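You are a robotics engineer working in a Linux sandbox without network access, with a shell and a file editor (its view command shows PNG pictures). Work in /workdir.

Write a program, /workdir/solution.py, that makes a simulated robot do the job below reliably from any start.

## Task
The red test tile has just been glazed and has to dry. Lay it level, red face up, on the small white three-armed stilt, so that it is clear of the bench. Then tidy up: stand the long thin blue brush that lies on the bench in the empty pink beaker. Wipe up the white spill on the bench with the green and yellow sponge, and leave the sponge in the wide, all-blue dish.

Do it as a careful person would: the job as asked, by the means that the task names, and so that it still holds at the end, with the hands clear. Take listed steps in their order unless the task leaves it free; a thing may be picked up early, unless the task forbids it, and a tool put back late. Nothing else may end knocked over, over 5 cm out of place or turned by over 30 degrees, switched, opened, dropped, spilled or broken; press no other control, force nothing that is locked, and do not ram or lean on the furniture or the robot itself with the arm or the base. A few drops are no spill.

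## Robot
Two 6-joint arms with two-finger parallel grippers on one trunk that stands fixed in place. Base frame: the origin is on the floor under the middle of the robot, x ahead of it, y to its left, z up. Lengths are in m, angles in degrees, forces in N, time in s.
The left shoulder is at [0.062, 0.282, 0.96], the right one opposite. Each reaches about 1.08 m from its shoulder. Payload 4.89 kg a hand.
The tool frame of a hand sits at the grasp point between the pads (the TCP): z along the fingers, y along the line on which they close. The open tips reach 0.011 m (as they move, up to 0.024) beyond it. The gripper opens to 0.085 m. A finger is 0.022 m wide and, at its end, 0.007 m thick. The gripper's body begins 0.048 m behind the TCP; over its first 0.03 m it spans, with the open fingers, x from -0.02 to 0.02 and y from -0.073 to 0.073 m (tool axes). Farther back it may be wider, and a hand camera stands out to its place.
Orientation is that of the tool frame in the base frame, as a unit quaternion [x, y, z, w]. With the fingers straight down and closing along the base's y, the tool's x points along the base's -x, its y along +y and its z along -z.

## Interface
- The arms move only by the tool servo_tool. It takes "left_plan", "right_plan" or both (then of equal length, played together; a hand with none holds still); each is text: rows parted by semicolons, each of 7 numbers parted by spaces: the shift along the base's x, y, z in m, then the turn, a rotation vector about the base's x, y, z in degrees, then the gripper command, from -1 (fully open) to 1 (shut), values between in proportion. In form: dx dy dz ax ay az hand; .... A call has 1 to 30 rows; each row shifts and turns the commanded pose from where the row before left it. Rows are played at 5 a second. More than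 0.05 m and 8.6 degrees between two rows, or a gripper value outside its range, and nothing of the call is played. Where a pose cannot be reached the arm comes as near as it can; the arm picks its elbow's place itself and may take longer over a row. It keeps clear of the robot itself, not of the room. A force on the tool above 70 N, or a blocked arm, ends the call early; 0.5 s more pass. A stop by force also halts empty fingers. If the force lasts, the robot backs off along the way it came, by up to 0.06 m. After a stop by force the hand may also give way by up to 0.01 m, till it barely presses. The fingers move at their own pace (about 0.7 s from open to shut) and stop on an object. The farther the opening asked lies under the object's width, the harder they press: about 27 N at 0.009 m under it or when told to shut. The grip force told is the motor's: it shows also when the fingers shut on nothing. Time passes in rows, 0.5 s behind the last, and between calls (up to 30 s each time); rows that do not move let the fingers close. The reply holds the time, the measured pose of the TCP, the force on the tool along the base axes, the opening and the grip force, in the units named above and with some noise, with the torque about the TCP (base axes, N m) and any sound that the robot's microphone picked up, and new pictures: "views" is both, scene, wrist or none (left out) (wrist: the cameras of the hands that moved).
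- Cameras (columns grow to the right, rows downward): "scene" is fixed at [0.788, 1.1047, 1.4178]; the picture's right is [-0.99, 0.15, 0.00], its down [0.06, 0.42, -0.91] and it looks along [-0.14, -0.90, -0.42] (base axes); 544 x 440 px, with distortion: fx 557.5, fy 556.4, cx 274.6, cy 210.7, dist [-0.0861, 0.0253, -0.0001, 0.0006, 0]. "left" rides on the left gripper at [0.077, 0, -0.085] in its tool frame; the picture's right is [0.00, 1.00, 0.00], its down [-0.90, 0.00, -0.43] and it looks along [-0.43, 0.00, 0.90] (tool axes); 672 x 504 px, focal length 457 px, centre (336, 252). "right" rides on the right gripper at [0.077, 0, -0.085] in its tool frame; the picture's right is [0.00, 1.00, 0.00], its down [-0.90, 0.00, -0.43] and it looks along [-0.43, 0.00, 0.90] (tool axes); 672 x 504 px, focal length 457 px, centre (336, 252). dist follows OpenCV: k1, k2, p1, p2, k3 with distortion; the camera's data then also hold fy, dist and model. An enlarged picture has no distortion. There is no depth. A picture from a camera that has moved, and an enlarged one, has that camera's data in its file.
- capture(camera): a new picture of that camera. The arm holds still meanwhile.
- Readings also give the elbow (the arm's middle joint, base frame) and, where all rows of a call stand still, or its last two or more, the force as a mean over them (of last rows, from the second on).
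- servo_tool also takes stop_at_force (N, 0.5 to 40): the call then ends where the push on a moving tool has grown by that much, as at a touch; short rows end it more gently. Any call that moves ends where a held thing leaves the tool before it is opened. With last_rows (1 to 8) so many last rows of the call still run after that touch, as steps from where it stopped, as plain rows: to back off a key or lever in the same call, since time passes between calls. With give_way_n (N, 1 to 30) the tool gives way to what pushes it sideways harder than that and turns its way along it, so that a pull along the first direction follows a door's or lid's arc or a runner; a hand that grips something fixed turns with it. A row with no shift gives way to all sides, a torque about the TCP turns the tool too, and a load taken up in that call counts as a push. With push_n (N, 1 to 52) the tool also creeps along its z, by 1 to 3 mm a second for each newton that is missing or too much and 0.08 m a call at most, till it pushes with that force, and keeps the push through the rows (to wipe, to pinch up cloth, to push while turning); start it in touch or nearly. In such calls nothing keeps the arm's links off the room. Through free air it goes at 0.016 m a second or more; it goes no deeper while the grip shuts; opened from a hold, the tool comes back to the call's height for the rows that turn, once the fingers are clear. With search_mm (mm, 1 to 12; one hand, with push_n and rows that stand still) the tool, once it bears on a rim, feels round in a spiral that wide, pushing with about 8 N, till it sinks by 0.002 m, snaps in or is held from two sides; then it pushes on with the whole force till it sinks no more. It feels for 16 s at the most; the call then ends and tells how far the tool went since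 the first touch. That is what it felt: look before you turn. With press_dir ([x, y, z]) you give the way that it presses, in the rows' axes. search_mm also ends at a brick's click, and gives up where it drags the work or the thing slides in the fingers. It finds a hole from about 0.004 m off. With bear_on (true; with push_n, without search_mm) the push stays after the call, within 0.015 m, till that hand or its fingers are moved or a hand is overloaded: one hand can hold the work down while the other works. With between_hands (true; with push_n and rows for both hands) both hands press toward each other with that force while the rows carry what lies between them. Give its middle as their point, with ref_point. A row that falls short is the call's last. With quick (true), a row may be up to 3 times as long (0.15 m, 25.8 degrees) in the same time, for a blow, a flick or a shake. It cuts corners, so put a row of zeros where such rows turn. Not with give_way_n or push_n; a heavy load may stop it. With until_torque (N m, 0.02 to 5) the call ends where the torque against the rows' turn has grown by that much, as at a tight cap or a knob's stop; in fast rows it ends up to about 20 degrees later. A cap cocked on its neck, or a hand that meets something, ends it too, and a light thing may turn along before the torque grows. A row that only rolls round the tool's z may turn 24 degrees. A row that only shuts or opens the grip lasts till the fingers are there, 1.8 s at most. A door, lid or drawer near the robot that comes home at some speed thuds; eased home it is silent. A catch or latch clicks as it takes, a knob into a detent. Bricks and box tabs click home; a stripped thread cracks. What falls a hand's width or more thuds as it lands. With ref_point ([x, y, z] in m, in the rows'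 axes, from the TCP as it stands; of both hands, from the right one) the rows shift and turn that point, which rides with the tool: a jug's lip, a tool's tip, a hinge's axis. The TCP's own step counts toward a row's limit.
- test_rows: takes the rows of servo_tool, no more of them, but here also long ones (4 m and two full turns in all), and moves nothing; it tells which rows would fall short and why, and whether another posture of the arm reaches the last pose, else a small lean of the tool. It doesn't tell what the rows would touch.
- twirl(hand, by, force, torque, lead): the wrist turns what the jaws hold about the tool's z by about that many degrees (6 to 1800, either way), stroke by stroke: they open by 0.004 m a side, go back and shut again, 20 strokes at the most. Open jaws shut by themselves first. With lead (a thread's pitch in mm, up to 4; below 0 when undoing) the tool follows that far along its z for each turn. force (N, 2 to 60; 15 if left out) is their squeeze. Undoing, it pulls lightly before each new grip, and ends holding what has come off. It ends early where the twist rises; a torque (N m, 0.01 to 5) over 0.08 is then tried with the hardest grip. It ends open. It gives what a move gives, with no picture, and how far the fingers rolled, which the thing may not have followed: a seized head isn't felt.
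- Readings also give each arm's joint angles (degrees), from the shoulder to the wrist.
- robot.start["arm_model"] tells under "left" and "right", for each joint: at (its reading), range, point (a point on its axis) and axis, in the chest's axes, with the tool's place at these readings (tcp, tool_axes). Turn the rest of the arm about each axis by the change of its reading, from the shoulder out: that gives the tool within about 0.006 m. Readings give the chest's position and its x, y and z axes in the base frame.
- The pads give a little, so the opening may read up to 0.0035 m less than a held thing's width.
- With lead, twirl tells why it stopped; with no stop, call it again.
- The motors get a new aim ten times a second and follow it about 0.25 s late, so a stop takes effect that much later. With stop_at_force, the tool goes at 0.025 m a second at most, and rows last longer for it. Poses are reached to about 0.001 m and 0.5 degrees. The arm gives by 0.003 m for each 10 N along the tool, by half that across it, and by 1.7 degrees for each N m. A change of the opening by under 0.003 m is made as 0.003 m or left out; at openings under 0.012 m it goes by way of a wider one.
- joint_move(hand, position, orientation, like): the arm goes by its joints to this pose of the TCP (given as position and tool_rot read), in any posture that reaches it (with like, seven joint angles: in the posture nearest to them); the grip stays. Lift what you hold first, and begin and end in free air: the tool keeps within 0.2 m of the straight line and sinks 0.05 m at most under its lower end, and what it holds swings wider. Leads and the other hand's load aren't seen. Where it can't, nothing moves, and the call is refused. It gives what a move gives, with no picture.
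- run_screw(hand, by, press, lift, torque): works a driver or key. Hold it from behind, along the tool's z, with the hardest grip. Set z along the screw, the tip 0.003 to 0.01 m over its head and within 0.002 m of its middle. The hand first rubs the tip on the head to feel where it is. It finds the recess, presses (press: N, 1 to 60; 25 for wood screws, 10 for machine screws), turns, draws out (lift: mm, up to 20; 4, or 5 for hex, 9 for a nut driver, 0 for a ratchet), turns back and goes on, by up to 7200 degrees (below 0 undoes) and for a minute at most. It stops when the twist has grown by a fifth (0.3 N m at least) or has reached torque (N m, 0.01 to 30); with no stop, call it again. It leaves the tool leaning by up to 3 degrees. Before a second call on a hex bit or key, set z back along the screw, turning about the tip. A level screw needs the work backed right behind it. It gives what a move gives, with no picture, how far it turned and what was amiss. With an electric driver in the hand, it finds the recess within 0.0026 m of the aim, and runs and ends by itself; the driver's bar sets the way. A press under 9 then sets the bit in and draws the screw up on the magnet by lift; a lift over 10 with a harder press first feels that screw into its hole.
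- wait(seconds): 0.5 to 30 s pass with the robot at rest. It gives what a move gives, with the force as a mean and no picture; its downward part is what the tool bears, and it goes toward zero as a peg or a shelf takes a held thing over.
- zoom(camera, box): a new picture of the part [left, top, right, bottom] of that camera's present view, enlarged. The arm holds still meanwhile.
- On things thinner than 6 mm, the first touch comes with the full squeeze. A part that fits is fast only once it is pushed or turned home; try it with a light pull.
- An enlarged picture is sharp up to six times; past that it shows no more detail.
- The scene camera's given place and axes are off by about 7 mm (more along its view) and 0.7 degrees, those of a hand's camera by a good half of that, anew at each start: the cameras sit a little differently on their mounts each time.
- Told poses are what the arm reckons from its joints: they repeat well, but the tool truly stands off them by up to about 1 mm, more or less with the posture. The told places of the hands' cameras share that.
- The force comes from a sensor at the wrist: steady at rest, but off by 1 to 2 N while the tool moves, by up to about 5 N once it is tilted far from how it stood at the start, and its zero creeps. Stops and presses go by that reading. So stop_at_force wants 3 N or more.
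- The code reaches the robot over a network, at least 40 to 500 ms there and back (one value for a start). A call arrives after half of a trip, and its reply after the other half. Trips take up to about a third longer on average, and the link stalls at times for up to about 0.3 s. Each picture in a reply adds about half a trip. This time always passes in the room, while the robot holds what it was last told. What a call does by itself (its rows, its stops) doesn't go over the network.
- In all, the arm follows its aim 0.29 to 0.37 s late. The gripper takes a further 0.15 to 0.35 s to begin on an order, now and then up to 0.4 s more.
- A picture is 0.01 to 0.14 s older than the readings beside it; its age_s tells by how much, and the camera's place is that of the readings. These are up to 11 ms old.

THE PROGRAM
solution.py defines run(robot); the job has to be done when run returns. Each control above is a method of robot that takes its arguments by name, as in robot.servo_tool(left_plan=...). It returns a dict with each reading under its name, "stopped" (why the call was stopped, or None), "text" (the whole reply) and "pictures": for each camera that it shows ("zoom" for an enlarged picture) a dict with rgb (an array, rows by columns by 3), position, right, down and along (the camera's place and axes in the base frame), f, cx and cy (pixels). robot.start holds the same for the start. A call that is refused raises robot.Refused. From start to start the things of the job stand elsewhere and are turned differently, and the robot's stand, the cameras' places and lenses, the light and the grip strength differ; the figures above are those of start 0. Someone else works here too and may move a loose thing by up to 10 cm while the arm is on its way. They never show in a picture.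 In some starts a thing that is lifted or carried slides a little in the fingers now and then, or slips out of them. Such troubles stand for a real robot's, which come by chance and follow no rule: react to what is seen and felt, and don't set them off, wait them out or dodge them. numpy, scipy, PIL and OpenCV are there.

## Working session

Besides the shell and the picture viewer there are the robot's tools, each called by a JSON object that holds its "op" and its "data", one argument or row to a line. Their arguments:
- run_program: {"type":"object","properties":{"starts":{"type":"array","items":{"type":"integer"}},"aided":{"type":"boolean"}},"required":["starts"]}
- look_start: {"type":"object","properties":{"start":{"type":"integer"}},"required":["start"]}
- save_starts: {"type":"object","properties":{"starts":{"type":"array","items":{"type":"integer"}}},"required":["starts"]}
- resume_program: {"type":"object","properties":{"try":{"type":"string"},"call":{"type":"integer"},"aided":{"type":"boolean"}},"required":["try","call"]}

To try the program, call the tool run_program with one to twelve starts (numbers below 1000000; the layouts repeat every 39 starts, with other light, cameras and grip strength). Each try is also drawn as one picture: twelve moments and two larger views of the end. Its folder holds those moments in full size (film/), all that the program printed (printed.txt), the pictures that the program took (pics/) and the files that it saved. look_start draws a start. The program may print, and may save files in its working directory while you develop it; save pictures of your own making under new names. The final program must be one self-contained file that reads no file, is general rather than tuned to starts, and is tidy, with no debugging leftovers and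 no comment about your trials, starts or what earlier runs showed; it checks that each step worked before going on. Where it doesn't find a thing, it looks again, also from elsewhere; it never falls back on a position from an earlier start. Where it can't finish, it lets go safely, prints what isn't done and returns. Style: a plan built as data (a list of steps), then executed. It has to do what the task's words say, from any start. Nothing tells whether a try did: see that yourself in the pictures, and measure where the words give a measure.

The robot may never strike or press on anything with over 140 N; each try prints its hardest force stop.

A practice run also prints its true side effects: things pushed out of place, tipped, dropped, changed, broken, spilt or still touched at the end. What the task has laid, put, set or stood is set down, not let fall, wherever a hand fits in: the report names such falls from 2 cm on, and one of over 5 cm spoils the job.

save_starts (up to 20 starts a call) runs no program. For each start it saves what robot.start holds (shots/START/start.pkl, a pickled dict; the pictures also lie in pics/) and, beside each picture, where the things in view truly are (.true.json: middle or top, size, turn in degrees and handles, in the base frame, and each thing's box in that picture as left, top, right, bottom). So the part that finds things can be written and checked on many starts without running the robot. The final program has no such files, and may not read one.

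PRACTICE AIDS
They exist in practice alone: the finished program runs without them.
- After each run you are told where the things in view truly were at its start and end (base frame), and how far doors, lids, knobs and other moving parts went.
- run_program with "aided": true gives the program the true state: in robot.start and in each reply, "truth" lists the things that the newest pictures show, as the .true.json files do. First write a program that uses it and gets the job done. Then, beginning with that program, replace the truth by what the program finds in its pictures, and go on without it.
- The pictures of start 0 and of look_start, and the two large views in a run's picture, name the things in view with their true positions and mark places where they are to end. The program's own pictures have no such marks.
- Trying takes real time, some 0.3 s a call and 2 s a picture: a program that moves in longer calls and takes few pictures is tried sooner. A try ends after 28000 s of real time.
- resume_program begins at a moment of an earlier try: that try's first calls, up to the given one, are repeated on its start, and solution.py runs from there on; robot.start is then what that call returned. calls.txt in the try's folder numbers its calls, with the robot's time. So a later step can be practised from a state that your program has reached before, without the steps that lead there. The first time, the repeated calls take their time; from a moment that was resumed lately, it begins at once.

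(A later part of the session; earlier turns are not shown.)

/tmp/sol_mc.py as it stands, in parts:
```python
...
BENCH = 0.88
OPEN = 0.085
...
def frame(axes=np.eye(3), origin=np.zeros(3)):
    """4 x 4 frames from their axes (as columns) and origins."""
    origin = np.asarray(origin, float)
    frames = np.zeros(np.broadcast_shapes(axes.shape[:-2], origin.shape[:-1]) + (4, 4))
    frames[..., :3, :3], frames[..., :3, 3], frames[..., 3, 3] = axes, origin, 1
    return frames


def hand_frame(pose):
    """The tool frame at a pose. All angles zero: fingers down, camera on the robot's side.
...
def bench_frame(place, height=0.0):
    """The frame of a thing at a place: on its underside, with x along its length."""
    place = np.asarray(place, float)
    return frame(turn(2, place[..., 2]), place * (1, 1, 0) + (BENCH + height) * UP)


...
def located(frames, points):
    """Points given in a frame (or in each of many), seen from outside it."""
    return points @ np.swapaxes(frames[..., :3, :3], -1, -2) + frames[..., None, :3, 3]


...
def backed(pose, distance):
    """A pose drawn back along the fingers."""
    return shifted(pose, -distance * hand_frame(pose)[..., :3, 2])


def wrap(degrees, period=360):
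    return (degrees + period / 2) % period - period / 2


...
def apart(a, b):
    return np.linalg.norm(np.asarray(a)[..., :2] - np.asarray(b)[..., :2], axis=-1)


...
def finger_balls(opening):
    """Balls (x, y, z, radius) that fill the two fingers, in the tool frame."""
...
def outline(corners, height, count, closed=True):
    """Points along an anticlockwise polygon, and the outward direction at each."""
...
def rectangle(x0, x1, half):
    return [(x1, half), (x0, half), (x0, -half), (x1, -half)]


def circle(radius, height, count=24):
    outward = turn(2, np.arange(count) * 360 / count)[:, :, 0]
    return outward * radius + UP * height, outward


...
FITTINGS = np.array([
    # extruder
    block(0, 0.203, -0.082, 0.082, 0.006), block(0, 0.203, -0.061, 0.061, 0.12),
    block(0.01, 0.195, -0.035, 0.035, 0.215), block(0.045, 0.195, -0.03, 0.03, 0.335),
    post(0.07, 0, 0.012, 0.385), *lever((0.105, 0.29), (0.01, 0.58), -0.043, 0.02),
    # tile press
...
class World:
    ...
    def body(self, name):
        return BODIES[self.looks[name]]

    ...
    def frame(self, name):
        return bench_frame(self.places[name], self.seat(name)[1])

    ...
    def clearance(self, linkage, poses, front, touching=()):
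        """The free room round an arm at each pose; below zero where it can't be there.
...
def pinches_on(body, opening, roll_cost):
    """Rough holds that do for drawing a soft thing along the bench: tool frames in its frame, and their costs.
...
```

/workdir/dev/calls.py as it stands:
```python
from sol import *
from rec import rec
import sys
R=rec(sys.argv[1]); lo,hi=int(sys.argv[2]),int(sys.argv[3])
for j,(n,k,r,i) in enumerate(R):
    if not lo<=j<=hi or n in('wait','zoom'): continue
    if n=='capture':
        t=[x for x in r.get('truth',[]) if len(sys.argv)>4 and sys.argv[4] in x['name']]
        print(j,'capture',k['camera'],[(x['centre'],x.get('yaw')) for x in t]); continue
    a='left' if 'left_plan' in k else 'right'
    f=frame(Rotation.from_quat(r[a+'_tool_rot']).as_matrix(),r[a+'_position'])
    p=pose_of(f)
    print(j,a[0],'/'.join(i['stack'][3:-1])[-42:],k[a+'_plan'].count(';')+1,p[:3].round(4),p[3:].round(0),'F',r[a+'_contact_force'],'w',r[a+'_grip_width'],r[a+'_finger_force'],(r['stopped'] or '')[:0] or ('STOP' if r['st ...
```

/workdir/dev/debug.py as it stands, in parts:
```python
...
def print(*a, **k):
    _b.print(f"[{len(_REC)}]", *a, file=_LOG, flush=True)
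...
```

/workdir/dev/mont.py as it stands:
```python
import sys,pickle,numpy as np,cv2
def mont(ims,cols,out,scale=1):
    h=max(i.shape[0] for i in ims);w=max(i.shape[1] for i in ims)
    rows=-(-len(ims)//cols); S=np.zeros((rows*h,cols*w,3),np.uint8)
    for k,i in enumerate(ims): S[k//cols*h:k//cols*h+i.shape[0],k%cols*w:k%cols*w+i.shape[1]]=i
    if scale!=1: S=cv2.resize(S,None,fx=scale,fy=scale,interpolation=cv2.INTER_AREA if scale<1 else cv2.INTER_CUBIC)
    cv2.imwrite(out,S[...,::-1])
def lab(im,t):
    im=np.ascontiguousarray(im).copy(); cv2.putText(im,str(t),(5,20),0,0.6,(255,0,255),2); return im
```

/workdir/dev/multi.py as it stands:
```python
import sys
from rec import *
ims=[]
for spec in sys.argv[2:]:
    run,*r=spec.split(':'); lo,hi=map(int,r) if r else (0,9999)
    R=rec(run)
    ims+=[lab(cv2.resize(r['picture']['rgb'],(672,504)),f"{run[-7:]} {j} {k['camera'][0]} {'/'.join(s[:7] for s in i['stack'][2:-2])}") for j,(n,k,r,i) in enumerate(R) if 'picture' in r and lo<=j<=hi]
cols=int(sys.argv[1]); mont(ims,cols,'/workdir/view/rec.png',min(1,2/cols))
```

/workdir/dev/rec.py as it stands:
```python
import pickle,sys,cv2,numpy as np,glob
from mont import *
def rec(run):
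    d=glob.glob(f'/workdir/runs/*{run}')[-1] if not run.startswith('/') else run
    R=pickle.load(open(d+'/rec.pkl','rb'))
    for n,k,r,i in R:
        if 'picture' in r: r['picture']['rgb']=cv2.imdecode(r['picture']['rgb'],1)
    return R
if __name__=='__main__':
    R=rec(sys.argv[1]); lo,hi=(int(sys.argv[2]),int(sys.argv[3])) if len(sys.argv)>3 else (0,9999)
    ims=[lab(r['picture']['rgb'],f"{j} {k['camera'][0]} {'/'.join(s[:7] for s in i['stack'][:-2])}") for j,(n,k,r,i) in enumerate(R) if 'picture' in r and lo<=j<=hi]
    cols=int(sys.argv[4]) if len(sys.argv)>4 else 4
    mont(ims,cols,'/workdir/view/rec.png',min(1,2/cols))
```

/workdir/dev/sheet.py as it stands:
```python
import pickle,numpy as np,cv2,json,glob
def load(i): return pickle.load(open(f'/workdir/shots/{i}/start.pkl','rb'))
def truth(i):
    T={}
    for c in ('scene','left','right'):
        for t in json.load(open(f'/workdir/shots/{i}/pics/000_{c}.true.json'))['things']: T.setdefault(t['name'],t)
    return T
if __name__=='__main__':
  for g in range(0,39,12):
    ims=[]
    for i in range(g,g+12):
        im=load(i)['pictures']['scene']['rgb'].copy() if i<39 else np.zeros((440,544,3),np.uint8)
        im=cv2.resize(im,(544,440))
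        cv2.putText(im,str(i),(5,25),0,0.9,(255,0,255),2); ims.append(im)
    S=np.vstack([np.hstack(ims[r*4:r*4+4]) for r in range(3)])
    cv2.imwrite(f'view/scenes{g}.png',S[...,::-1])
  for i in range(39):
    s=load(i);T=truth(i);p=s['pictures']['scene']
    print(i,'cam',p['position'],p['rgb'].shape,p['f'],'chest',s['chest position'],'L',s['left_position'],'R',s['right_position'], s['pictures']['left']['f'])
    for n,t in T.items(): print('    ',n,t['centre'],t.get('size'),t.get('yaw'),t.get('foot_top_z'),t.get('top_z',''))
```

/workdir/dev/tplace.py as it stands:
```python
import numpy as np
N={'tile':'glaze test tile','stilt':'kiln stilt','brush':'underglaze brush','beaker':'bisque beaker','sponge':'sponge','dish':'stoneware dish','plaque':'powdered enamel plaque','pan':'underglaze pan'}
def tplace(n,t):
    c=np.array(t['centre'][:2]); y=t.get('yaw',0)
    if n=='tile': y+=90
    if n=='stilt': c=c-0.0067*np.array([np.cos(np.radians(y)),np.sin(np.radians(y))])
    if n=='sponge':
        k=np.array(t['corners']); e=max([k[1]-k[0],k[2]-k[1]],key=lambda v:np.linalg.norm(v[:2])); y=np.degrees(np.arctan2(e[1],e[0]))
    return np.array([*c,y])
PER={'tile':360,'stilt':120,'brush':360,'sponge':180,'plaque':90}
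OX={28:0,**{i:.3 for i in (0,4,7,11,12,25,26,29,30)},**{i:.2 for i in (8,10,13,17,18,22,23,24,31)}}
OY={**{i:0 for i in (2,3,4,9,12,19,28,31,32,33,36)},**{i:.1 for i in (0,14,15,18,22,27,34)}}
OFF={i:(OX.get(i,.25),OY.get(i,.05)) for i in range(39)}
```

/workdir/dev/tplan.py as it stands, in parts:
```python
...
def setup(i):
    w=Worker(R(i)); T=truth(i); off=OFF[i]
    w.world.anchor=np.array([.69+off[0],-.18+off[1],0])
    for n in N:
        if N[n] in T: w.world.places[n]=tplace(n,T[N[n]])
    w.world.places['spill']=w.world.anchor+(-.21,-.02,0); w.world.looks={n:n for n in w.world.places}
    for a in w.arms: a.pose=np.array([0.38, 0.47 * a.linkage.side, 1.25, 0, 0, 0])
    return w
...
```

```bash
cd /workdir/dev; cat tpull.py tgap.py | head -70; for s in 018_start261 018_start262 017_start223; do echo $s; grep -n "draw_out\|Trouble\|Not done" ../runs/$s/log.txt | cut -c1-140 | head; python calls.py $s 0 999 sponge | grep -A1 "draw_out" | grep -v "^--" | cut -c1-170 | head -40; done
```

```text
from tplan import *
import os; NOISE=os.environ.get('NOISE'); rng=np.random.default_rng(0)
for i in (map(int,sys.argv[1:]) if sys.argv[1:] else range(39)):
    w=setup(i); W=w.world; t=time.time()
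    W.places['tile']=W.places['stilt']; W.places['brush']=W.places['beaker']; W.looks['brush']='brush standing'
    if NOISE: W.anchor=W.anchor+rng.normal(size=3)*(.002,.002,0); W.places['sponge']=W.places['sponge']+rng.normal(size=3)*(.002,.002,1.5)
    G=[goal_at(b,W.places[b]) for b in ('spill','dish')]
    out=f"{i:2d} {(W.places['sponge']-W.anchor).round(3).tolist()}"
    c=best_grip(W,w.arms,'sponge',G)
    if c and i not in(0,35): continue
    goal=goal_at("bench", open_place(W,'sponge',(0.6,W.places['dish'][1]/3))); c=best_grip(W,w.arms,'sponge',[goal])
    out+=' relay' if c else ' -----'
    try:
        a,o,e,p,q=best_pull(W,w.arms,'sponge')
        out+=f" {a.name[0]} {o} at {(1000*(p[:2]-W.places['sponge'][:2])).round().tolist()} skew {wrap(p[3]-W.places['sponge'][2],180):.0f} att {p[3:].round().tolist()} shift {(q-p)[:2].round(2).tolist()} room {1000*W.clearance(a.linkage,line(e,p,4),finger_balls(o),('sponge','bench','spill')).min():.0f}"
        b=np.vstack([a.linkage.posture(p[None])[1][0],moved_balls(hand_frame(p),finger_balls(o))]); F=W.fittings()
        D=np.array([distance(b[:,:3],[f])-b[:,3] for f in F]); out+=f" slack {a.linkage.posture(p[None])[0][0]:.0f} "+' '.join(f'{k}:{D[k].argmin()}={1000*D[k].min():.0f}' for k in np.argsort(D.min(1))[:3])
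    except Trouble as e: out+=' NONE'
    print(out,'%.1fs'%(time.time()-t))
from tplan import *
for i in range(39):
    w=setup(i); W=w.world
    pts=located(bench_frame(W.places['sponge']),outline(rectangle(-.045,.045,.03),.003,40)[0]); F=W.fittings()
    D=[distance(pts,[f]).min() for f in F]; k=int(np.argmin(D))
    print(i,k,'%.0f'%(1000*D[k]),end=' | ')
018_start261
23:[130] STOPPED stopped in row 14 (left hand): the held thing left the tool; the commanded pose is now the measured one ['carry_out', 'atte
26:[164] Trouble: the sponge is no longer where it was.
30:[212] Trouble: the sponge is no longer where it was.
34:[258] Trouble: the sponge is no longer where it was.
38:[284] STOPPED stopped in row 11 (left hand): the held thing left the tool; the commanded pose is now the measured one ['carry_out', 'atte
40:[290] Trouble: the sponge is out of reach.
59:[365] Trouble: no good grip on the sponge was found.
83:    self.draw_out(name)
85:  File "solution.py", line 1276, in draw_out
125 l hold/bring_closer/draw_out/set_opening 3 [0.945  0.0739 1.0468] [ 33.  30. -18.] F [-0.2, 1.2, 0.6] w 0.0703 0.0 
126 l bring_closer/draw_out/travel/go/move/glide 3 [0.9893 0.0615 0.9543] [ 33.  30. -18.] F [-0.3, 0.8, 0.6] w 0.0703 0.0 
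127 l hold/bring_closer/draw_out/touch/glide 13 [1.0164 0.0643 0.9146] [ 34.  30. -18.] F [-2.1, 1.2, 2.1] w 0.0707 1.1 
128 l hold/bring_closer/draw_out/set_opening 3 [1.016  0.0654 0.9182] [ 34.  30. -18.] F [-4.4, 5.1, 7.6] w 0.0201 14.7 
129 l hold/bring_closer/draw_out/glide 14 [0.9503 0.0582 0.9156] [ 34.  30. -19.] F [2.7, 2.9, 4.2] w 0.0167 0.8 STOP
130 l hold/bring_closer/draw_out/set_opening 3 [0.9504 0.0583 0.9153] [ 34.  30. -19.] F [-0.1, 1.2, 0.9] w 0.0699 0.1 
131 l hold/bring_closer/draw_out/move/glide 7 [0.9226 0.0551 0.9528] [ 33.  30. -18.] F [0.0, 0.9, 0.2] w 0.0699 0.1 
132 l hold/bring_closer/draw_out/set_opening 3 [0.9227 0.0551 0.9529] [ 33.  30. -18.] F [0.0, 1.2, 0.3] w 0.0847 0.1 
133 l check/look_at/view_of/travel/go/move/glide 8 [0.8901 0.0694 1.0382] [ 0. 20.  0.] F [0.0, 0.8, 0.6] w 0.0847 0.1 
139 l hold/bring_closer/draw_out/set_opening 3 [0.9773 0.0824 1.0134] [ 38.  30. -18.] F [-0.7, 1.1, 0.8] w 0.0699 0.0 
140 l bring_closer/draw_out/travel/go/move/glide 14 [0.8456 0.0838 1.0118] [-36.  15.   2.] F [-0.4, 0.5, 0.4] w 0.0699 0.1 
141 l bring_closer/draw_out/travel/go/move/glide 15 [0.7811 0.0642 1.0963] [-107.  -12.   17.] F [-0.1, 0.7, 0.1] w 0.0699 0.1 
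142 l bring_closer/draw_out/travel/go/move/glide 7 [0.9842 0.0599 0.9536] [-142.  -30.   18.] F [-0.9, 1.4, 0.1] w 0.0699 0.1 
143 l hold/bring_closer/draw_out/touch/glide 12 [1.0109 0.0627 0.9139] [-142.  -30.   18.] F [-0.8, 1.4, 0.8] w 0.0699 0.0 
144 l hold/bring_closer/draw_out/set_opening 3 [1.0102 0.064  0.9181] [-142.  -30.   18.] F [-4.0, 3.9, 6.7] w 0.0205 13.7 
145 l hold/bring_closer/draw_out/glide 14 [0.9439 0.0572 0.9135] [-142.  -30.   18.] F [4.1, 2.9, 5.5] w 0.0152 1.9 
146 l hold/bring_closer/draw_out/set_opening 3 [0.9438 0.0566 0.9136] [-142.  -30.   18.] F [0.1, 1.2, 1.8] w 0.041 0.4 
147 l hold/bring_closer/draw_out/glide 30 [0.7051 0.0384 0.9113] [-142.  -30.   18.] F [1.9, 2.0, 3.5] w 0.041 0.1 
148 l hold/bring_closer/draw_out/glide 2 [0.6923 0.0358 0.9124] [-142.  -30.   18.] F [-0.3, 1.3, 0.5] w 0.041 0.0 
149 l hold/bring_closer/draw_out/set_opening 3 [0.6923 0.0358 0.9124] [-142.  -30.   18.] F [-0.4, 1.2, 0.2] w 0.0699 0.0 
150 l hold/bring_closer/draw_out/move/glide 7 [0.6647 0.0307 0.9525] [-142.  -30.   18.] F [-0.2, 1.0, -0.1] w 0.0699 0.1 
151 l hold/bring_closer/draw_out/set_opening 3 [0.6648 0.0308 0.9526] [-142.  -30.   18.] F [-0.1, 1.3, 0.0] w 0.0851 0.0 
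152 l check/look_at/view_of/travel/go/move/glide 4 [0.6735 0.027  1.0522] [-150.  -25.   -0.] F [-0.5, 0.4, -0.2] w 0.0851 0.1 
189 l hold/bring_closer/draw_out/set_opening 3 [0.9581 0.0528 0.9995] [-136.  -23.   18.] F [0.1, 1.1, 0.4] w 0.0699 0.0 
190 l bring_closer/draw_out/travel/go/move/glide 2 [0.9767 0.0596 0.9537] [-143.  -23.   18.] F [-0.1, 0.8, 0.6] w 0.0699 0.1 
191 l hold/bring_closer/draw_out/touch/glide 12 [0.9997 0.0597 0.9138] [-143.  -23.   18.] F [-0.5, 0.5, 1.6] w 0.0699 0.2 
192 l hold/bring_closer/draw_out/set_opening 3 [0.9993 0.0595 0.9181] [-144.  -23.   18.] F [-3.3, 2.8, 6.3] w 0.0201 13.1 
193 l hold/bring_closer/draw_out/glide 15 [0.9331 0.0565 0.9141] [-143.  -23.   18.] F [10.3, 5.5, 7.4] w 0.0167 3.8 
194 l hold/bring_closer/draw_out/set_opening 3 [0.9329 0.0564 0.9143] [-143.  -23.   19.] F [0.0, 0.9, 0.6] w 0.0403 0.1 
195 l hold/bring_closer/draw_out/glide 30 [0.6929 0.0302 0.911 ] [-144.  -22.   17.] F [1.9, 1.6, 3.6] w 0.0407 0.2 
196 l hold/bring_closer/draw_out/glide 2 [0.6788 0.0303 0.9126] [-143.  -22.   18.] F [0.9, 0.8, 1.4] w 0.0403 0.1 
197 l hold/bring_closer/draw_out/set_opening 3 [0.6794 0.0311 0.9126] [-143.  -22.   18.] F [0.1, 0.9, 0.3] w 0.0703 0.0 
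198 l hold/bring_closer/draw_out/move/glide 6 [0.6577 0.0305 0.9528] [-143.  -22.   18.] F [0.4, 0.8, 0.1] w 0.0703 0.0 
199 l hold/bring_closer/draw_out/set_opening 3 [0.6578 0.0305 0.9527] [-143.  -22.   18.] F [0.3, 0.6, 0.0] w 0.0851 0.0 
200 l check/look_at/view_of/travel/go/move/glide 4 [0.6654 0.0278 1.052 ] [-150.  -25.    0.] F [0.1, 1.0, 0.4] w 0.0851 0.0 
236 l hold/bring_closer/draw_out/set_opening 3 [0.9772 0.0798 1.0138] [ 39.  30. -18.] F [-0.3, 0.9, 0.6] w 0.0703 0.1 
237 l bring_closer/draw_out/travel/go/move/glide 2 [0.9852 0.0631 0.9542] [ 31.  30. -18.] F [-0.5, 1.1, 0.9] w 0.0703 0.0 
238 l hold/bring_closer/draw_out/touch/glide 13 [1.0119 0.0644 0.9143] [ 31.  30. -18.] F [-1.5, 1.1, 2.3] w 0.0707 0.6 
239 l hold/bring_closer/draw_out/set_opening 3 [1.0115 0.0661 0.9178] [ 31.  30. -18.] F [-4.2, 6.1, 7.9] w 0.0198 14.8 
240 l hold/bring_closer/draw_out/glide 14 [0.947  0.0525 0.9129] [ 31.  30. -18.] F [5.5, 4.1, 6.5] w 0.0171 2.1 
018_start262
23:[131] STOPPED stopped in row 14 (left hand): the held thing left the tool; the commanded pose is now the measured one ['carry_out', 'atte
26:[146] STOPPED stopped in row 12 (left hand): the held thing left the tool; the commanded pose is now the measured one ['carry_out', 'atte
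29:[161] STOPPED stopped in row 12 (left hand): the held thing left the tool; the commanded pose is now the measured one ['carry_out', 'atte
32:[174] STOPPED stopped in row 14 (left hand): the held thing left the tool; the commanded pose is now the measured one ['carry_out', 'atte
35:[189] STOPPED stopped in row 11 (left hand): the held thing left the tool; the commanded pose is now the measured one ['carry_out', 'atte
38:[202] STOPPED stopped in row 13 (left hand): the held thing left the tool; the commanded pose is now the measured one ['carry_out', 'atte
41:[216] STOPPED stopped in row 14 (left hand): the held thing left the tool; the commanded pose is now the measured one ['carry_out', 'atte
44:[230] STOPPED stopped in row 14 (left hand): the held thing left the tool; the commanded pose is now the measured one ['carry_out', 'atte
46:[236] Trouble: no good grip on the sponge was found.
50:[259] STOPPED stopped in row 15 (left hand): the held thing left the tool; the commanded pose is now the measured one ['carry_out', 'atte
126 l hold/bring_closer/draw_out/set_opening 3 [ 0.7711 -0.0457  1.0464] [-15.  30.  18.] F [1.0, -0.4, 0.8] w 0.0704 0.0 
127 l bring_closer/draw_out/travel/go/move/glide 8 [ 0.7794 -0.0405  0.9492] [ 7. 45. -6.] F [1.5, -0.3, 1.4] w 0.0704 0.1 
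128 l hold/bring_closer/draw_out/touch/glide 15 [ 0.8197 -0.0389  0.9091] [ 7. 45. -6.] F [0.2, -0.3, 3.1] w 0.0704 0.5 
129 l hold/bring_closer/draw_out/set_opening 3 [ 0.8194 -0.0389  0.9121] [ 8. 45. -6.] F [-2.0, 1.4, 8.3] w 0.02 12.9 
130 l hold/bring_closer/draw_out/glide 14 [ 0.7563 -0.0381  0.9064] [ 8. 45. -6.] F [4.3, 0.5, 3.4] w 0.0163 0.0 STOP
131 l hold/bring_closer/draw_out/set_opening 3 [ 0.7574 -0.036   0.9059] [ 8. 44. -6.] F [5.6, 4.5, 1.9] w 0.0688 0.1 
132 l hold/bring_closer/draw_out/move/glide 8 [ 0.7158 -0.0392  0.9464] [ 8. 45. -6.] F [1.1, 0.1, 1.7] w 0.0699 0.1 
133 l hold/bring_closer/draw_out/set_opening 3 [ 0.7159 -0.0391  0.9464] [ 8. 45. -6.] F [1.3, -0.2, 1.7] w 0.0851 0.2 
134 l check/look_at/view_of/travel/go/move/glide 14 [ 0.5133 -0.0152  0.99  ] [-67.  12.  -4.] F [1.4, 0.5, 0.3] w 0.0851 0.0 
141 l hold/bring_closer/draw_out/set_opening 3 [ 0.7931 -0.0412  0.9904] [-144.  -38.   12.] F [0.5, -0.1, 0.8] w 0.0699 0.0 
142 l bring_closer/draw_out/travel/go/move/glide 3 [ 0.7821 -0.0412  0.9536] [-157.  -38.   18.] F [1.7, -0.4, 3.0] w 0.0699 0.0 
143 l hold/bring_closer/draw_out/touch/glide 14 [ 0.8175 -0.041   0.9141] [-157.  -37.   18.] F [0.8, 0.1, 2.2] w 0.0699 0.2 
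144 l hold/bring_closer/draw_out/set_opening 3 [ 0.8166 -0.0404  0.9168] [-157.  -37.   18.] F [-0.7, 1.3, 5.1] w 0.0189 11.0 
145 l hold/bring_closer/draw_out/glide 14 [ 0.7609 -0.0412  0.9122] [-157.  -37.   18.] F [1.6, -0.3, 1.7] w 0.0161 0.1 STOP
146 l hold/bring_closer/draw_out/set_opening 3 [ 0.7607 -0.0413  0.9124] [-157.  -37.   18.] F [1.6, -0.7, 1.8] w 0.0699 0.0 
147 l hold/bring_closer/draw_out/move/glide 7 [ 0.7255 -0.0415  0.952 ] [-157.  -37.   18.] F [0.8, 0.0, 1.4] w 0.0699 0.0 
148 l hold/bring_closer/draw_out/set_opening 3 [ 0.7256 -0.0417  0.9523] [-157.  -37.   18.] F [1.3, -0.4, 1.2] w 0.0849 0.0 
149 l check/look_at/view_of/travel/go/move/glide 7 [ 0.7173 -0.0239  1.0489] [-180.  -25.    0.] F [0.6, -0.5, 0.3] w 0.0849 0.0 
156 l hold/bring_closer/draw_out/set_opening 3 [ 0.7539 -0.0251  1.0219] [-12.  30.  12.] F [0.9, 0.3, 1.4] w 0.0699 0.0 
157 l bring_closer/draw_out/travel/go/move/glide 10 [ 0.7826 -0.0433  0.9542] [ 25.  38. -18.] F [0.9, -0.3, 1.7] w 0.0697 0.2 
158 l hold/bring_closer/draw_out/touch/glide 14 [ 0.8177 -0.0419  0.9132] [ 25.  37. -18.] F [1.0, -0.5, 1.7] w 0.0699 0.4 
159 l hold/bring_closer/draw_out/set_opening 3 [ 0.8165 -0.0414  0.9151] [ 25.  37. -18.] F [-1.4, 0.8, 6.2] w 0.0196 10.4 
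160 l hold/bring_closer/draw_out/glide 14 [ 0.7627 -0.0416  0.9115] [ 24.  38. -18.] F [1.3, -0.5, 1.6] w 0.0163 0.1 STOP
161 l hold/bring_closer/draw_out/set_opening 3 [ 0.7625 -0.0417  0.9116] [ 24.  38. -18.] F [1.2, -1.1, 1.6] w 0.0704 0.0 
162 l hold/bring_closer/draw_out/move/glide 7 [ 0.7276 -0.0434  0.9517] [ 24.  38. -18.] F [1.4, -0.2, 1.2] w 0.0704 0.0 
163 l hold/bring_closer/draw_out/set_opening 3 [ 0.7276 -0.0435  0.9519] [ 24.  38. -18.] F [1.1, -0.3, 1.0] w 0.0851 0.1 
164 l check/look_at/view_of/travel/go/move/glide 8 [ 0.6801 -0.0232  1.0831] [-0. 20.  0.] F [1.1, 0.1, 1.4] w 0.0851 0.0 
170 l bring_closer/draw_out/travel/go/move/glide 2 [ 0.7844 -0.0363  0.9517] [-13.  45.  12.] F [1.4, 0.0, 1.6] w 0.0851 0.1 
171 l hold/bring_closer/draw_out/touch/glide 15 [ 0.8265 -0.0382  0.9105] [-13.  45.  12.] F [0.5, -0.6, 3.0] w 0.0851 0.0 
172 l hold/bring_closer/draw_out/set_opening 3 [ 0.8264 -0.0365  0.914 ] [-12.  46.  12.] F [-1.6, 3.4, 8.2] w 0.0232 17.4 
173 l hold/bring_closer/draw_out/glide 15 [ 0.7647 -0.0378  0.9081] [-13.  45.  12.] F [1.0, -0.8, 1.9] w 0.0173 0.1 STOP
174 l hold/bring_closer/draw_out/set_opening 3 [ 0.7646 -0.0381  0.9084] [-13.  45.  12.] F [-0.1, -0.8, 2.8] w 0.0851 0.1 
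175 l hold/bring_closer/draw_out/move/glide 8 [ 0.7236 -0.0373  0.9478] [-13.  45.  12.] F [1.7, -0.2, 2.2] w 0.0851 0.0 
176 l check/look_at/view_of/travel/go/move/glide 23 [ 0.5758 -0.069   1.0033] [-127.  -13.    7.] F [0.8, 0.8, 0.6] w 0.0851 0.0 
184 l hold/bring_closer/draw_out/set_opening 3 [ 0.7535 -0.0257  1.0215] [-12.  30.  12.] F [0.8, -0.4, 1.8] w 0.0704 0.0 
185 l bring_closer/draw_out/travel/go/move/glide 10 [ 0.783  -0.0432  0.9538] [ 25.  37. -18.] F [0.3, 0.5, 1.8] w 0.0704 0.1 
186 l hold/bring_closer/draw_out/touch/glide 14 [ 0.818  -0.0414  0.9143] [ 25.  37. -18.] F [0.8, -0.3, 2.5] w 0.0704 0.1 
187 l hold/bring_closer/draw_out/set_opening 3 [ 0.8174 -0.041   0.9166] [ 25.  37. -18.] F [-2.2, 1.7, 6.6] w 0.0189 12.0 
188 l hold/bring_closer/draw_out/glide 14 [ 0.7653 -0.0416  0.9122] [ 25.  38. -18.] F [1.1, -0.1, 2.5] w 0.0156 0.1 STOP
189 l hold/bring_closer/draw_out/set_opening 3 [ 0.7649 -0.0415  0.9122] [ 25.  38. -18.] F [1.2, -0.5, 2.1] w 0.0704 0.0 
017_start223
4:[16] Trouble: the fingers missed the sponge.
37 l bring_closer/draw_out/travel/go/move/glide 3 [ 0.698  -0.0468  0.9743] [59. -8. -0.] F [-0.3, 0.3, 0.4] w 0.0851 0.0 
38 l hold/bring_closer/draw_out/touch/glide 17 [ 0.6931 -0.0541  0.9087] [59. -8. -0.] F [-0.2, 0.3, 0.6] w 0.0851 0.2 
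39 l hold/bring_closer/draw_out/set_opening 3 [ 0.6932 -0.0541  0.9091] [59. -8. -0.] F [-0.2, 0.1, 1.4] w 0.0248 8.8 
40 l hold/bring_closer/draw_out/glide 16 [ 0.5844 -0.0028  0.9082] [59. -7.  0.] F [1.9, -1.0, 3.6] w 0.0248 9.2 
41 l hold/bring_closer/draw_out/set_opening 3 [ 0.5838 -0.0025  0.9068] [59. -7.  0.] F [-0.1, -0.1, 0.4] w 0.0847 0.1 
42 l hold/bring_closer/draw_out/move/glide 9 [0.5881 0.0044 0.9753] [59. -7.  0.] F [-0.2, 0.4, -0.2] w 0.0847 0.0 
43 l check/look_at/view_of/travel/go/move/glide 5 [0.5828 0.0283 1.0917] [ 90. -10.   0.] F [-0.4, 0.2, -0.3] w 0.0847 0.0 
```

```bash
cd /workdir/dev; python tgap.py; echo; python - <<'E'
from tplan import *
from mont import *
ims=[]
for i in (0,35,27,28):
    w=setup(i); W=w.world; T=truth(i)['sponge']
    print(i,(W.places['sponge']-W.anchor).round(3), (np.array(T['corners'])-(*W.anchor[:2],BENCH)).round(3).tolist())
    im=np.full((500,600,3),255,np.uint8); S=1500
    px=lambda p:(int((p[0]+.12)*S),int((.33-p[1])*S))
    for f in FITTINGS:
        x,y,_,hx,hy,r,b,t=f; col=(0,0,0) if b<.01 else (150,150,255)
        if r: cv2.circle(im,px((x,y)),int(r*S),col,1)
        else: cv2.rectangle(im,px((x-hx,y-hy)),px((x+hx,y+hy)),col,1)
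    k=located(bench_frame(W.places['sponge']-W.anchor),np.pad(rectangle(-.045,.045,.03),((0,0),(0,1))))
    cv2.polylines(im,[np.array([px(p) for p in k])],True,(0,160,0),2)
    ims.append(lab(im,str(i)))
mont(ims,2,'/workdir/view/a.png',1)
E
python multi.py 3 018_start261:118:139 018_start262:118:141
```

```text
0 11 -3 | 1 0 7 | 2 11 182 | 3 11 14 | 4 0 37 | 5 11 83 | 6 11 21 | 7 11 24 | 8 0 22 | 9 0 66 | 10 11 7 | 11 0 218 | 12 11 79 | 13 0 14 | 14 0 1 | 15 11 204 | 16 0 17 | 17 11 152 | 18 0 1 | 19 0 8 | 20 11 27 | 21 0 3 | 22 11 -0 | 23 0 11 | 24 0 47 | 25 11 5 | 26 11 13 | 27 11 -3 | 28 11 -3 | 29 0 25 | 30 0 109 | 31 0 30 | 32 11 6 | 33 11 24 | 34 0 117 | 35 11 -3 | 36 11 19 | 37 11 5 | 38 0 6 | 
0 [-4.30000e-02  2.16000e-01  1.42237e+02] [[0.011, 0.212, 0.029], [-0.06, 0.267, 0.029], [-0.097, 0.22, 0.004], [-0.026, 0.165, 0.004]]
35 [-3.90000e-02  2.88000e-01  1.70433e+02] [[0.01, 0.31, 0.0], [-0.079, 0.325, 0.003], [-0.089, 0.266, 0.003], [-0.001, 0.251, 0.029]]
27 [ 8.70000e-02  1.53000e-01 -1.31845e+02] [[0.14, 0.166, 0.004], [0.095, 0.206, 0.017], [0.035, 0.139, 0.029], [0.079, 0.099, 0.029]]
28 [   0.162    0.157 -149.146] [[0.216, 0.154, 0.029], [0.185, 0.206, 0.0], [0.108, 0.16, 0.004], [0.139, 0.108, 0.029]]
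```

View /workdir/view/a.png

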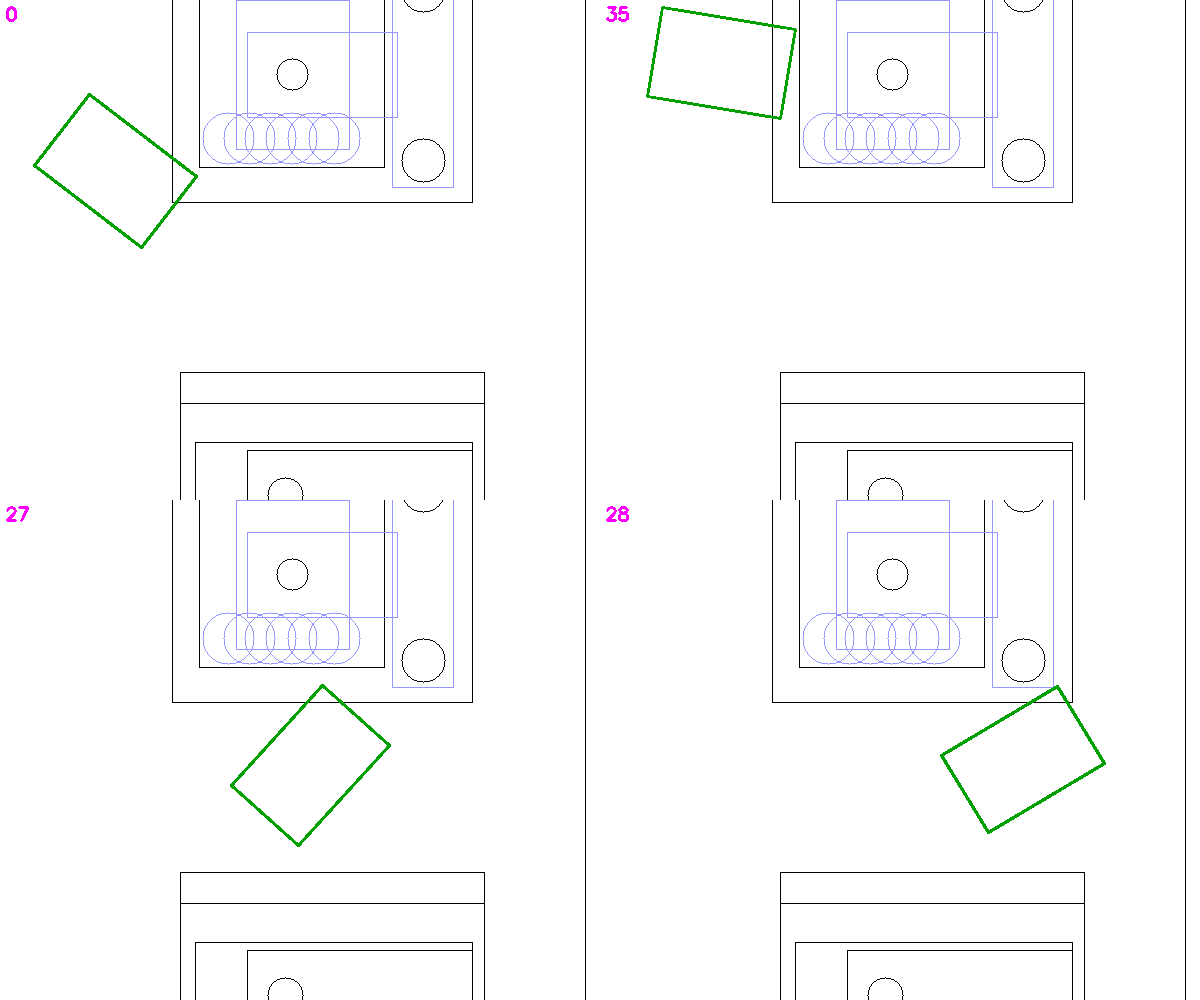

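View /workdir/view/rec.png

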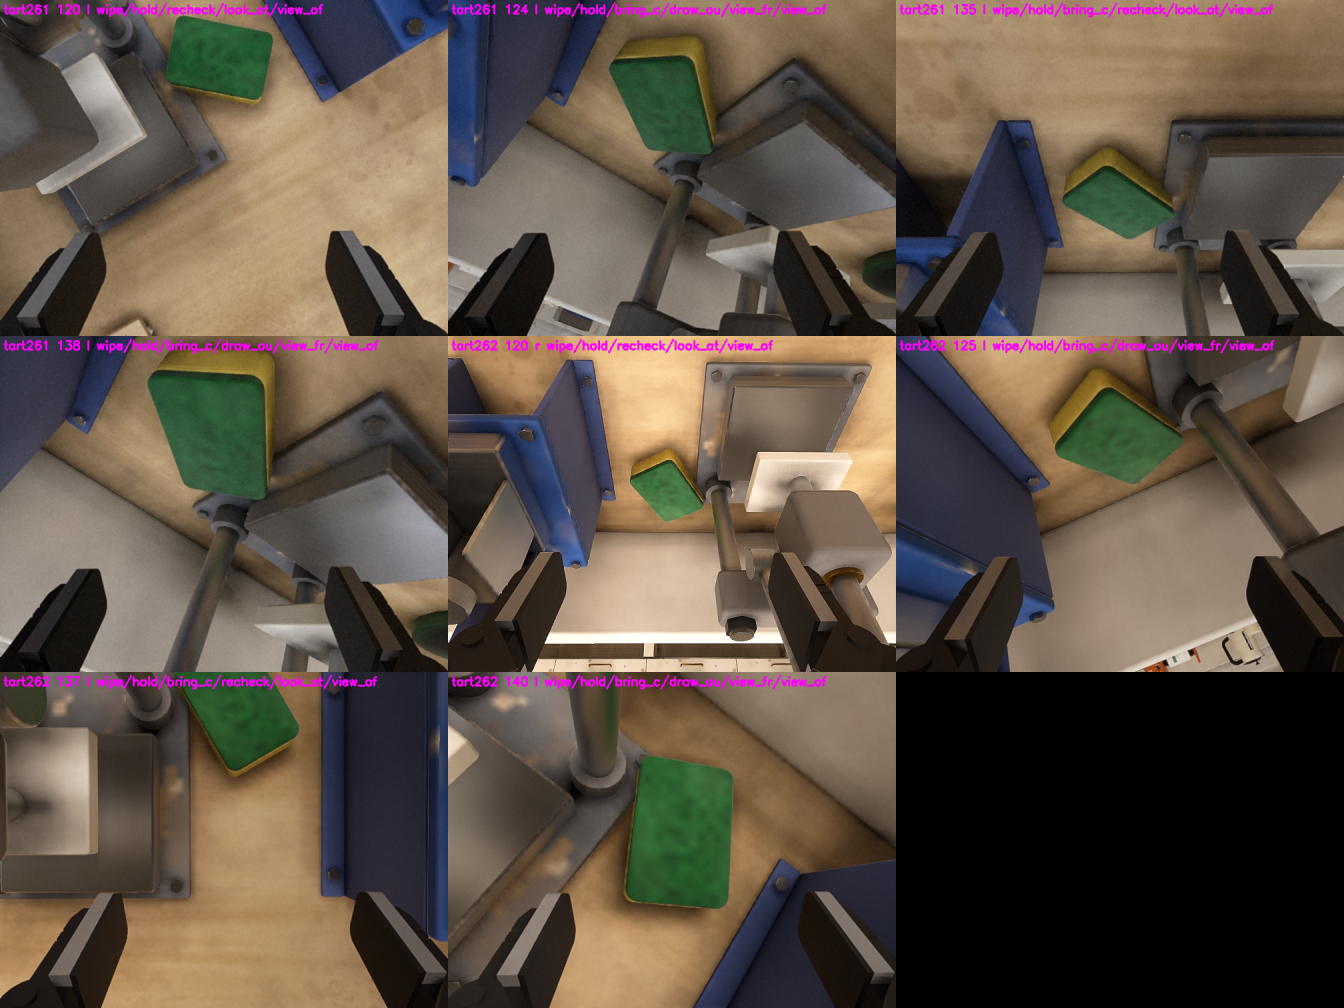

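```bash
cd /workdir/dev; for s in 015_start223 015_start222 018_start234 015_start230; do echo $s; python calls.py $s 0 999 sponge | grep -A0 "draw_out/\(touch\|set_op\|glide\|move\)\|^[0-9]* capture" | awk '/draw_out/{f=1;c=0} f{print; if(/capture/){f=0}}' | cut -c1-150 | head -24; done
```

```text
015_start223
204 l hold/bring_closer/draw_out/touch/glide 16 [ 0.8296 -0.036   0.9119] [-14.  45.  18.] F [-0.9, 1.1, 1.1] w 0.0851 0.0 
205 l hold/bring_closer/draw_out/set_opening 3 [ 0.8294 -0.0369  0.9157] [-15.  45.  18.] F [-2.5, 1.5, 7.6] w 0.0203 13.7 
206 l hold/bring_closer/draw_out/glide 30 [ 0.7077 -0.0364  0.9101] [-14.  45.  18.] F [-0.3, 1.4, 0.9] w 0.015 0.0 STOP
207 l hold/bring_closer/draw_out/set_opening 3 [ 0.7079 -0.0362  0.9103] [-14.  45.  18.] F [-0.5, 1.6, 0.6] w 0.0851 0.1 
208 l hold/bring_closer/draw_out/move/glide 8 [ 0.664  -0.0391  0.9502] [-14.  45.  18.] F [-0.3, 1.1, 0.7] w 0.0851 0.1 
--
211 capture left [([0.795, -0.061, 0.899], None)]
225 l hold/bring_closer/draw_out/touch/glide 12 [ 0.7741 -0.0433  0.9137] [-48.  23.  18.] F [-0.1, 0.8, 0.8] w 0.0851 0.1 
226 l hold/bring_closer/draw_out/set_opening 3 [ 0.7741 -0.0435  0.9171] [-48.  23.  18.] F [-3.2, -0.1, 5.7] w 0.0199 12.3 
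227 l hold/bring_closer/draw_out/glide 30 [ 0.6686 -0.0232  0.9129] [-48.  22.  18.] F [0.0, 0.5, 0.4] w 0.0157 0.1 STOP
228 l hold/bring_closer/draw_out/set_opening 3 [ 0.6685 -0.023   0.9127] [-48.  22.  18.] F [0.0, 0.7, 0.4] w 0.0851 0.0 
229 l hold/bring_closer/draw_out/move/glide 6 [ 0.6472 -0.0192  0.9531] [-48.  22.  18.] F [-0.2, 0.5, 0.3] w 0.0851 0.1 
--
232 capture left [([0.694, -0.061, 0.913], None)]
015_start222
018_start234
131 l hold/bring_closer/draw_out/set_opening 3 [0.9232 0.1625 1.0038] [123. -23.   0.] F [-0.8, 1.8, -1.5] w 0.0705 0.2 
--
134 l hold/bring_closer/draw_out/touch/glide 11 [0.9369 0.1423 0.9075] [142.  -7.  -0.] F [-0.6, 0.0, -0.8] w 0.0705 0.0 
135 l hold/bring_closer/draw_out/set_opening 3 [0.9374 0.1428 0.9125] [142.  -8.   0.] F [-0.7, 1.1, 6.5] w 0.0213 26.4 
136 l hold/bring_closer/draw_out/glide 15 [0.869  0.1426 0.9101] [142.  -8.  -0.] F [6.8, 0.3, 10.2] w 0.0221 24.9 
137 l hold/bring_closer/draw_out/set_opening 3 [0.87   0.1421 0.9124] [142.  -8.  -1.] F [-0.5, 0.5, 0.9] w 0.0424 7.7 
138 l hold/bring_closer/draw_out/glide 30 [0.6336 0.143  0.905 ] [142.  -7.  -0.] F [9.4, 0.2, 14.4] w 0.0432 11.0 
139 l hold/bring_closer/draw_out/glide 3 [0.6152 0.142  0.9056] [142.  -7.   0.] F [7.3, 0.8, 11.2] w 0.0432 10.3 
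140 l hold/bring_closer/draw_out/set_opening 3 [0.6169 0.1418 0.9091] [142.  -8.  -1.] F [-0.9, 0.1, -0.5] w 0.0705 0.1 
141 l hold/bring_closer/draw_out/move/glide 6 [0.608  0.1455 0.9399] [142.  -6.   1.] F [-0.9, 0.3, -1.2] w 0.0705 0.0 
142 l hold/bring_closer/draw_out/set_opening 3 [0.608  0.1455 0.9399] [142.  -6.   1.] F [-1.0, 0.1, -1.0] w 0.0853 0.2 
--
145 capture left [([0.627, 0.134, 0.896], None)]
015_start230
155 l hold/bring_closer/draw_out/touch/glide 11 [0.8977 0.1569 0.9063] [-9.  0. -0.] F [-0.9, 0.5, 1.5] w 0.0851 0.1 
156 l hold/bring_closer/draw_out/set_opening 3 [0.8979 0.1574 0.9109] [-9.  0.  0.] F [1.6, 1.5, 9.4] w 0.0207 28.5 
157 l hold/bring_closer/draw_out/glide 30 [0.7532 0.0565 0.9093] [-9.  0.  0.] F [7.0, 5.3, 12.9] w 0.0207 27.4 
158 l hold/bring_closer/draw_out/glide 25 [ 0.637  -0.0264  0.9083] [-9.  0.  0.] F [8.5, 6.3, 15.9] w 0.0211 28.5 
159 l hold/bring_closer/draw_out/set_opening 3 [ 0.6376 -0.0263  0.9116] [-10.   0.   0.] F [0.6, 0.8, 0.6] w 0.0851 0.1 
160 l hold/bring_closer/draw_out/move/glide 6 [ 0.6327 -0.0277  0.9405] [-9. -1. -1.] F [0.3, 0.3, 0.4] w 0.0851 0.0 
--
163 capture left [([0.642, -0.026, 0.896], None)]
```

```bash
cd /workdir/dev; cat exp_b.py | head -50; cat > tpull3.py <<'E'
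from tplan import *
for i in (27,28):
    w=setup(i); W=w.world; name='sponge'
    rim=located(W.frame(name),outline(rectangle(-.045,.045,.03),.008,30)[0]); c=rim[np.argmax(rim[:,1])]
    rows=[]
    for opening in (OPEN,.07):
        tools,costs=pinches_on(W.body(name),opening,.0012)
        for arm in w.arms:
            poses=arm.linkage.poses(W.frame(name)@tools); entries=backed(poses,(.04)/-tools[:,2,2,None])
            room=np.full(len(poses),.015)
            for s in (0,.5,1):
                r=room>.003; room[r]=np.minimum(room[r],W.clearance(arm.linkage,(poses+s*(entries-poses))[r],finger_balls(opening),(name,'bench','spill')))
            for k in np.flatnonzero(room>.003):
                tip=located(hand_frame(poses[k]),np.array([[0,0,.012]]))[0]; loc=located(np.linalg.inv(W.frame(name)),tip[None])[0]
                rows.append((arm.name[0],opening,round(room[k]*1000),round(wrap(poses[k,3]-W.places[name][2],180)),poses[k,3:].round().tolist(),(loc[:2]*1000).round().tolist(),round(apart(tip,c)*1000),round(costs[k]*1000)))
    print(i,len(rows))
    for key,f in (('dist',lambda r:r[6]),('roll',lambda r:abs(r[4][2])*10+abs(r[3])/10),('skew',lambda r:abs(r[3])*10+abs(r[4][2])/10),('room',lambda r:-r[2]+r[7]/20)):
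        print(' ',key); [print('    ',r) for r in sorted(rows,key=f)[:5]]
E
python tpull3.py
```

```text
def run(robot):
    import os,re
    i,w=known(robot)
    S=int(re.search(r'start(\d+)',os.getcwd()).group(1))//39
    grips=[g for g in grips_on('sponge')]
    opts=[(min(r,.015)-g.cost,a,g,p) for a in w.arms for g in grips for p,r in [room_to_grip(w.world,a,'sponge',g)] if r>.005]
    _,a,g,p=max(opts,key=lambda o:o[0])
    asked,ahead,way=[(.02,.01,0),(0,.01,0),(.012,0,0),(.012,.012,40)][S]
    p=shifted(p,ahead*bench_frame(w.world.places['sponge'])[:3,0]*np.sign(bench_frame(w.world.places['sponge'])[0,0]))
    print('S',S,a.name,p.round(3))
    a.set_opening(.078)
    w.travel(a,backed(p,g.standoff))
    def at(opening,h):
        q=p.copy(); q[2]+=BENCH+h-located(hand_frame(p),tip_corners(opening))[:,2].min(); return q
    def do(pose,stride=.004,pic=False):
        st=a.glide(pose,stride); print(a.pose.round(3).tolist(),a.width,a.squeeze,a.force,st)
        if pic: a.picture()
        if st: raise Trouble(st)
    try:
        do(at(.06,.002))
        for o in (.06,.05,.04,.03):
            a.set_opening(o); do(at(o-.006,.002))
        a.set_opening(asked); do(at(.02,.001),pic=True)
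        p0=a.pose.copy()
        for k in range(1,10): do(shifted(p0,-.009*k*turn(2,way)[:,0]),pic=k%2)
    except Trouble: pass
    a.picture()
    a.set_opening(.06); a.glide(shifted(a.pose,(-.0,0,.05)),.01); a.picture()
27 148
  dist
     ('l', 0.085, 3, -15, [-147.0, -38.0, 18.0], [9.0, -0.0], 60, 31)
     ('l', 0.07, 4, -22, [-154.0, -45.0, 18.0], [8.0, 0.0], 60, 38)
     ('l', 0.07, 4, -22, [26.0, 45.0, -18.0], [8.0, 0.0], 60, 38)
     ('l', 0.07, 8, -15, [-147.0, -38.0, 18.0], [9.0, -0.0], 60, 33)
     ('l', 0.07, 4, -7, [-139.0, -38.0, 18.0], [9.0, -0.0], 60, 30)
  roll
     ('l', 0.085, 5, -30, [-162.0, -30.0, 12.0], [19.0, 1.0], 70, 32)
     ('l', 0.085, 5, -30, [18.0, 30.0, -12.0], [19.0, 1.0], 70, 33)
     ('l', 0.085, 4, -38, [-169.0, -45.0, 12.0], [18.0, 2.0], 69, 37)
     ('l', 0.085, 5, -38, [-169.0, -37.0, 12.0], [18.0, 1.0], 70, 36)
     ('l', 0.085, 5, -38, [-169.0, -30.0, 12.0], [19.0, 1.0], 70, 36)
  skew
     ('l', 0.085, 4, -7, [-139.0, -30.0, 18.0], [20.0, -1.0], 70, 32)
     ('l', 0.085, 8, -7, [-139.0, -30.0, 18.0], [20.0, -8.0], 68, 34)
     ('l', 0.085, 9, -7, [-139.0, -22.0, 18.0], [29.0, -8.0], 77, 41)
     ('l', 0.07, 4, -7, [-139.0, -38.0, 18.0], [9.0, -0.0], 60, 30)
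     ('l', 0.07, 4, -7, [-139.0, -30.0, 18.0], [20.0, -1.0], 70, 35)
  room
     ('l', 0.07, 15, -22, [-154.0, -22.0, 18.0], [29.0, -7.0], 77, 48)
     ('l', 0.07, 15, -22, [26.0, 23.0, -18.0], [30.0, -7.0], 77, 48)
     ('l', 0.07, 14, -30, [18.0, 23.0, -18.0], [29.0, -7.0], 77, 48)
     ('l', 0.07, 13, -30, [-162.0, -22.0, 18.0], [29.0, -7.0], 77, 48)
     ('l', 0.07, 12, -30, [-162.0, -30.0, 18.0], [29.0, -8.0], 77, 47)
28 76
  dist
     ('l', 0.085, 4, -45, [-14.0, 38.0, 12.0], [19.0, -6.0], 65, 39)
     ('l', 0.085, 5, -45, [-14.0, 38.0, 18.0], [20.0, -6.0], 66, 46)
     ('l', 0.085, 8, -45, [-14.0, 45.0, 18.0], [19.0, -5.0], 66, 46)
     ('l', 0.085, 5, -38, [-7.0, 53.0, 12.0], [17.0, 2.0], 67, 37)
     ('l', 0.07, 4, -15, [-164.0, -45.0, 12.0], [17.0, 1.0], 67, 32)
  roll
     ('l', 0.085, 3, -22, [-172.0, -38.0, 6.0], [28.0, 1.0], 77, 30)
     ('l', 0.07, 6, -22, [-172.0, -38.0, 6.0], [28.0, 1.0], 77, 35)
     ('l', 0.07, 3, -22, [8.0, 45.0, -6.0], [27.0, 1.0], 76, 36)
     ('l', 0.07, 5, -23, [8.0, 38.0, -6.0], [28.0, 1.0], 76, 35)
     ('l', 0.085, 4, -37, [-187.0, -38.0, -6.0], [28.0, -6.0], 74, 35)
  skew
     ('l', 0.085, 4, 0, [-149.0, -38.0, 18.0], [29.0, -0.0], 77, 39)
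     ('l', 0.07, 3, 0, [-149.0, -38.0, 18.0], [19.0, -0.0], 68, 33)
     ('l', 0.07, 6, 0, [-149.0, -38.0, 18.0], [29.0, -0.0], 77, 41)
     ('l', 0.07, 3, 0, [31.0, 38.0, -18.0], [19.0, -0.0], 68, 33)
     ('l', 0.085, 3, 7, [-142.0, -38.0, 18.0], [29.0, -8.0], 74, 42)
  room
     ('l', 0.07, 9, -8, [-157.0, -38.0, 18.0], [29.0, -0.0], 77, 42)
     ('l', 0.07, 9, -8, [23.0, 38.0, -18.0], [29.0, -0.0], 77, 42)
     ('l', 0.085, 9, -45, [-14.0, 38.0, 12.0], [29.0, -6.0], 75, 44)
     ('l', 0.07, 8, -15, [-164.0, -37.0, 12.0], [28.0, 1.0], 76, 38)
     ('l', 0.07, 8, -15, [16.0, 38.0, -12.0], [28.0, 0.0], 77, 38)
```

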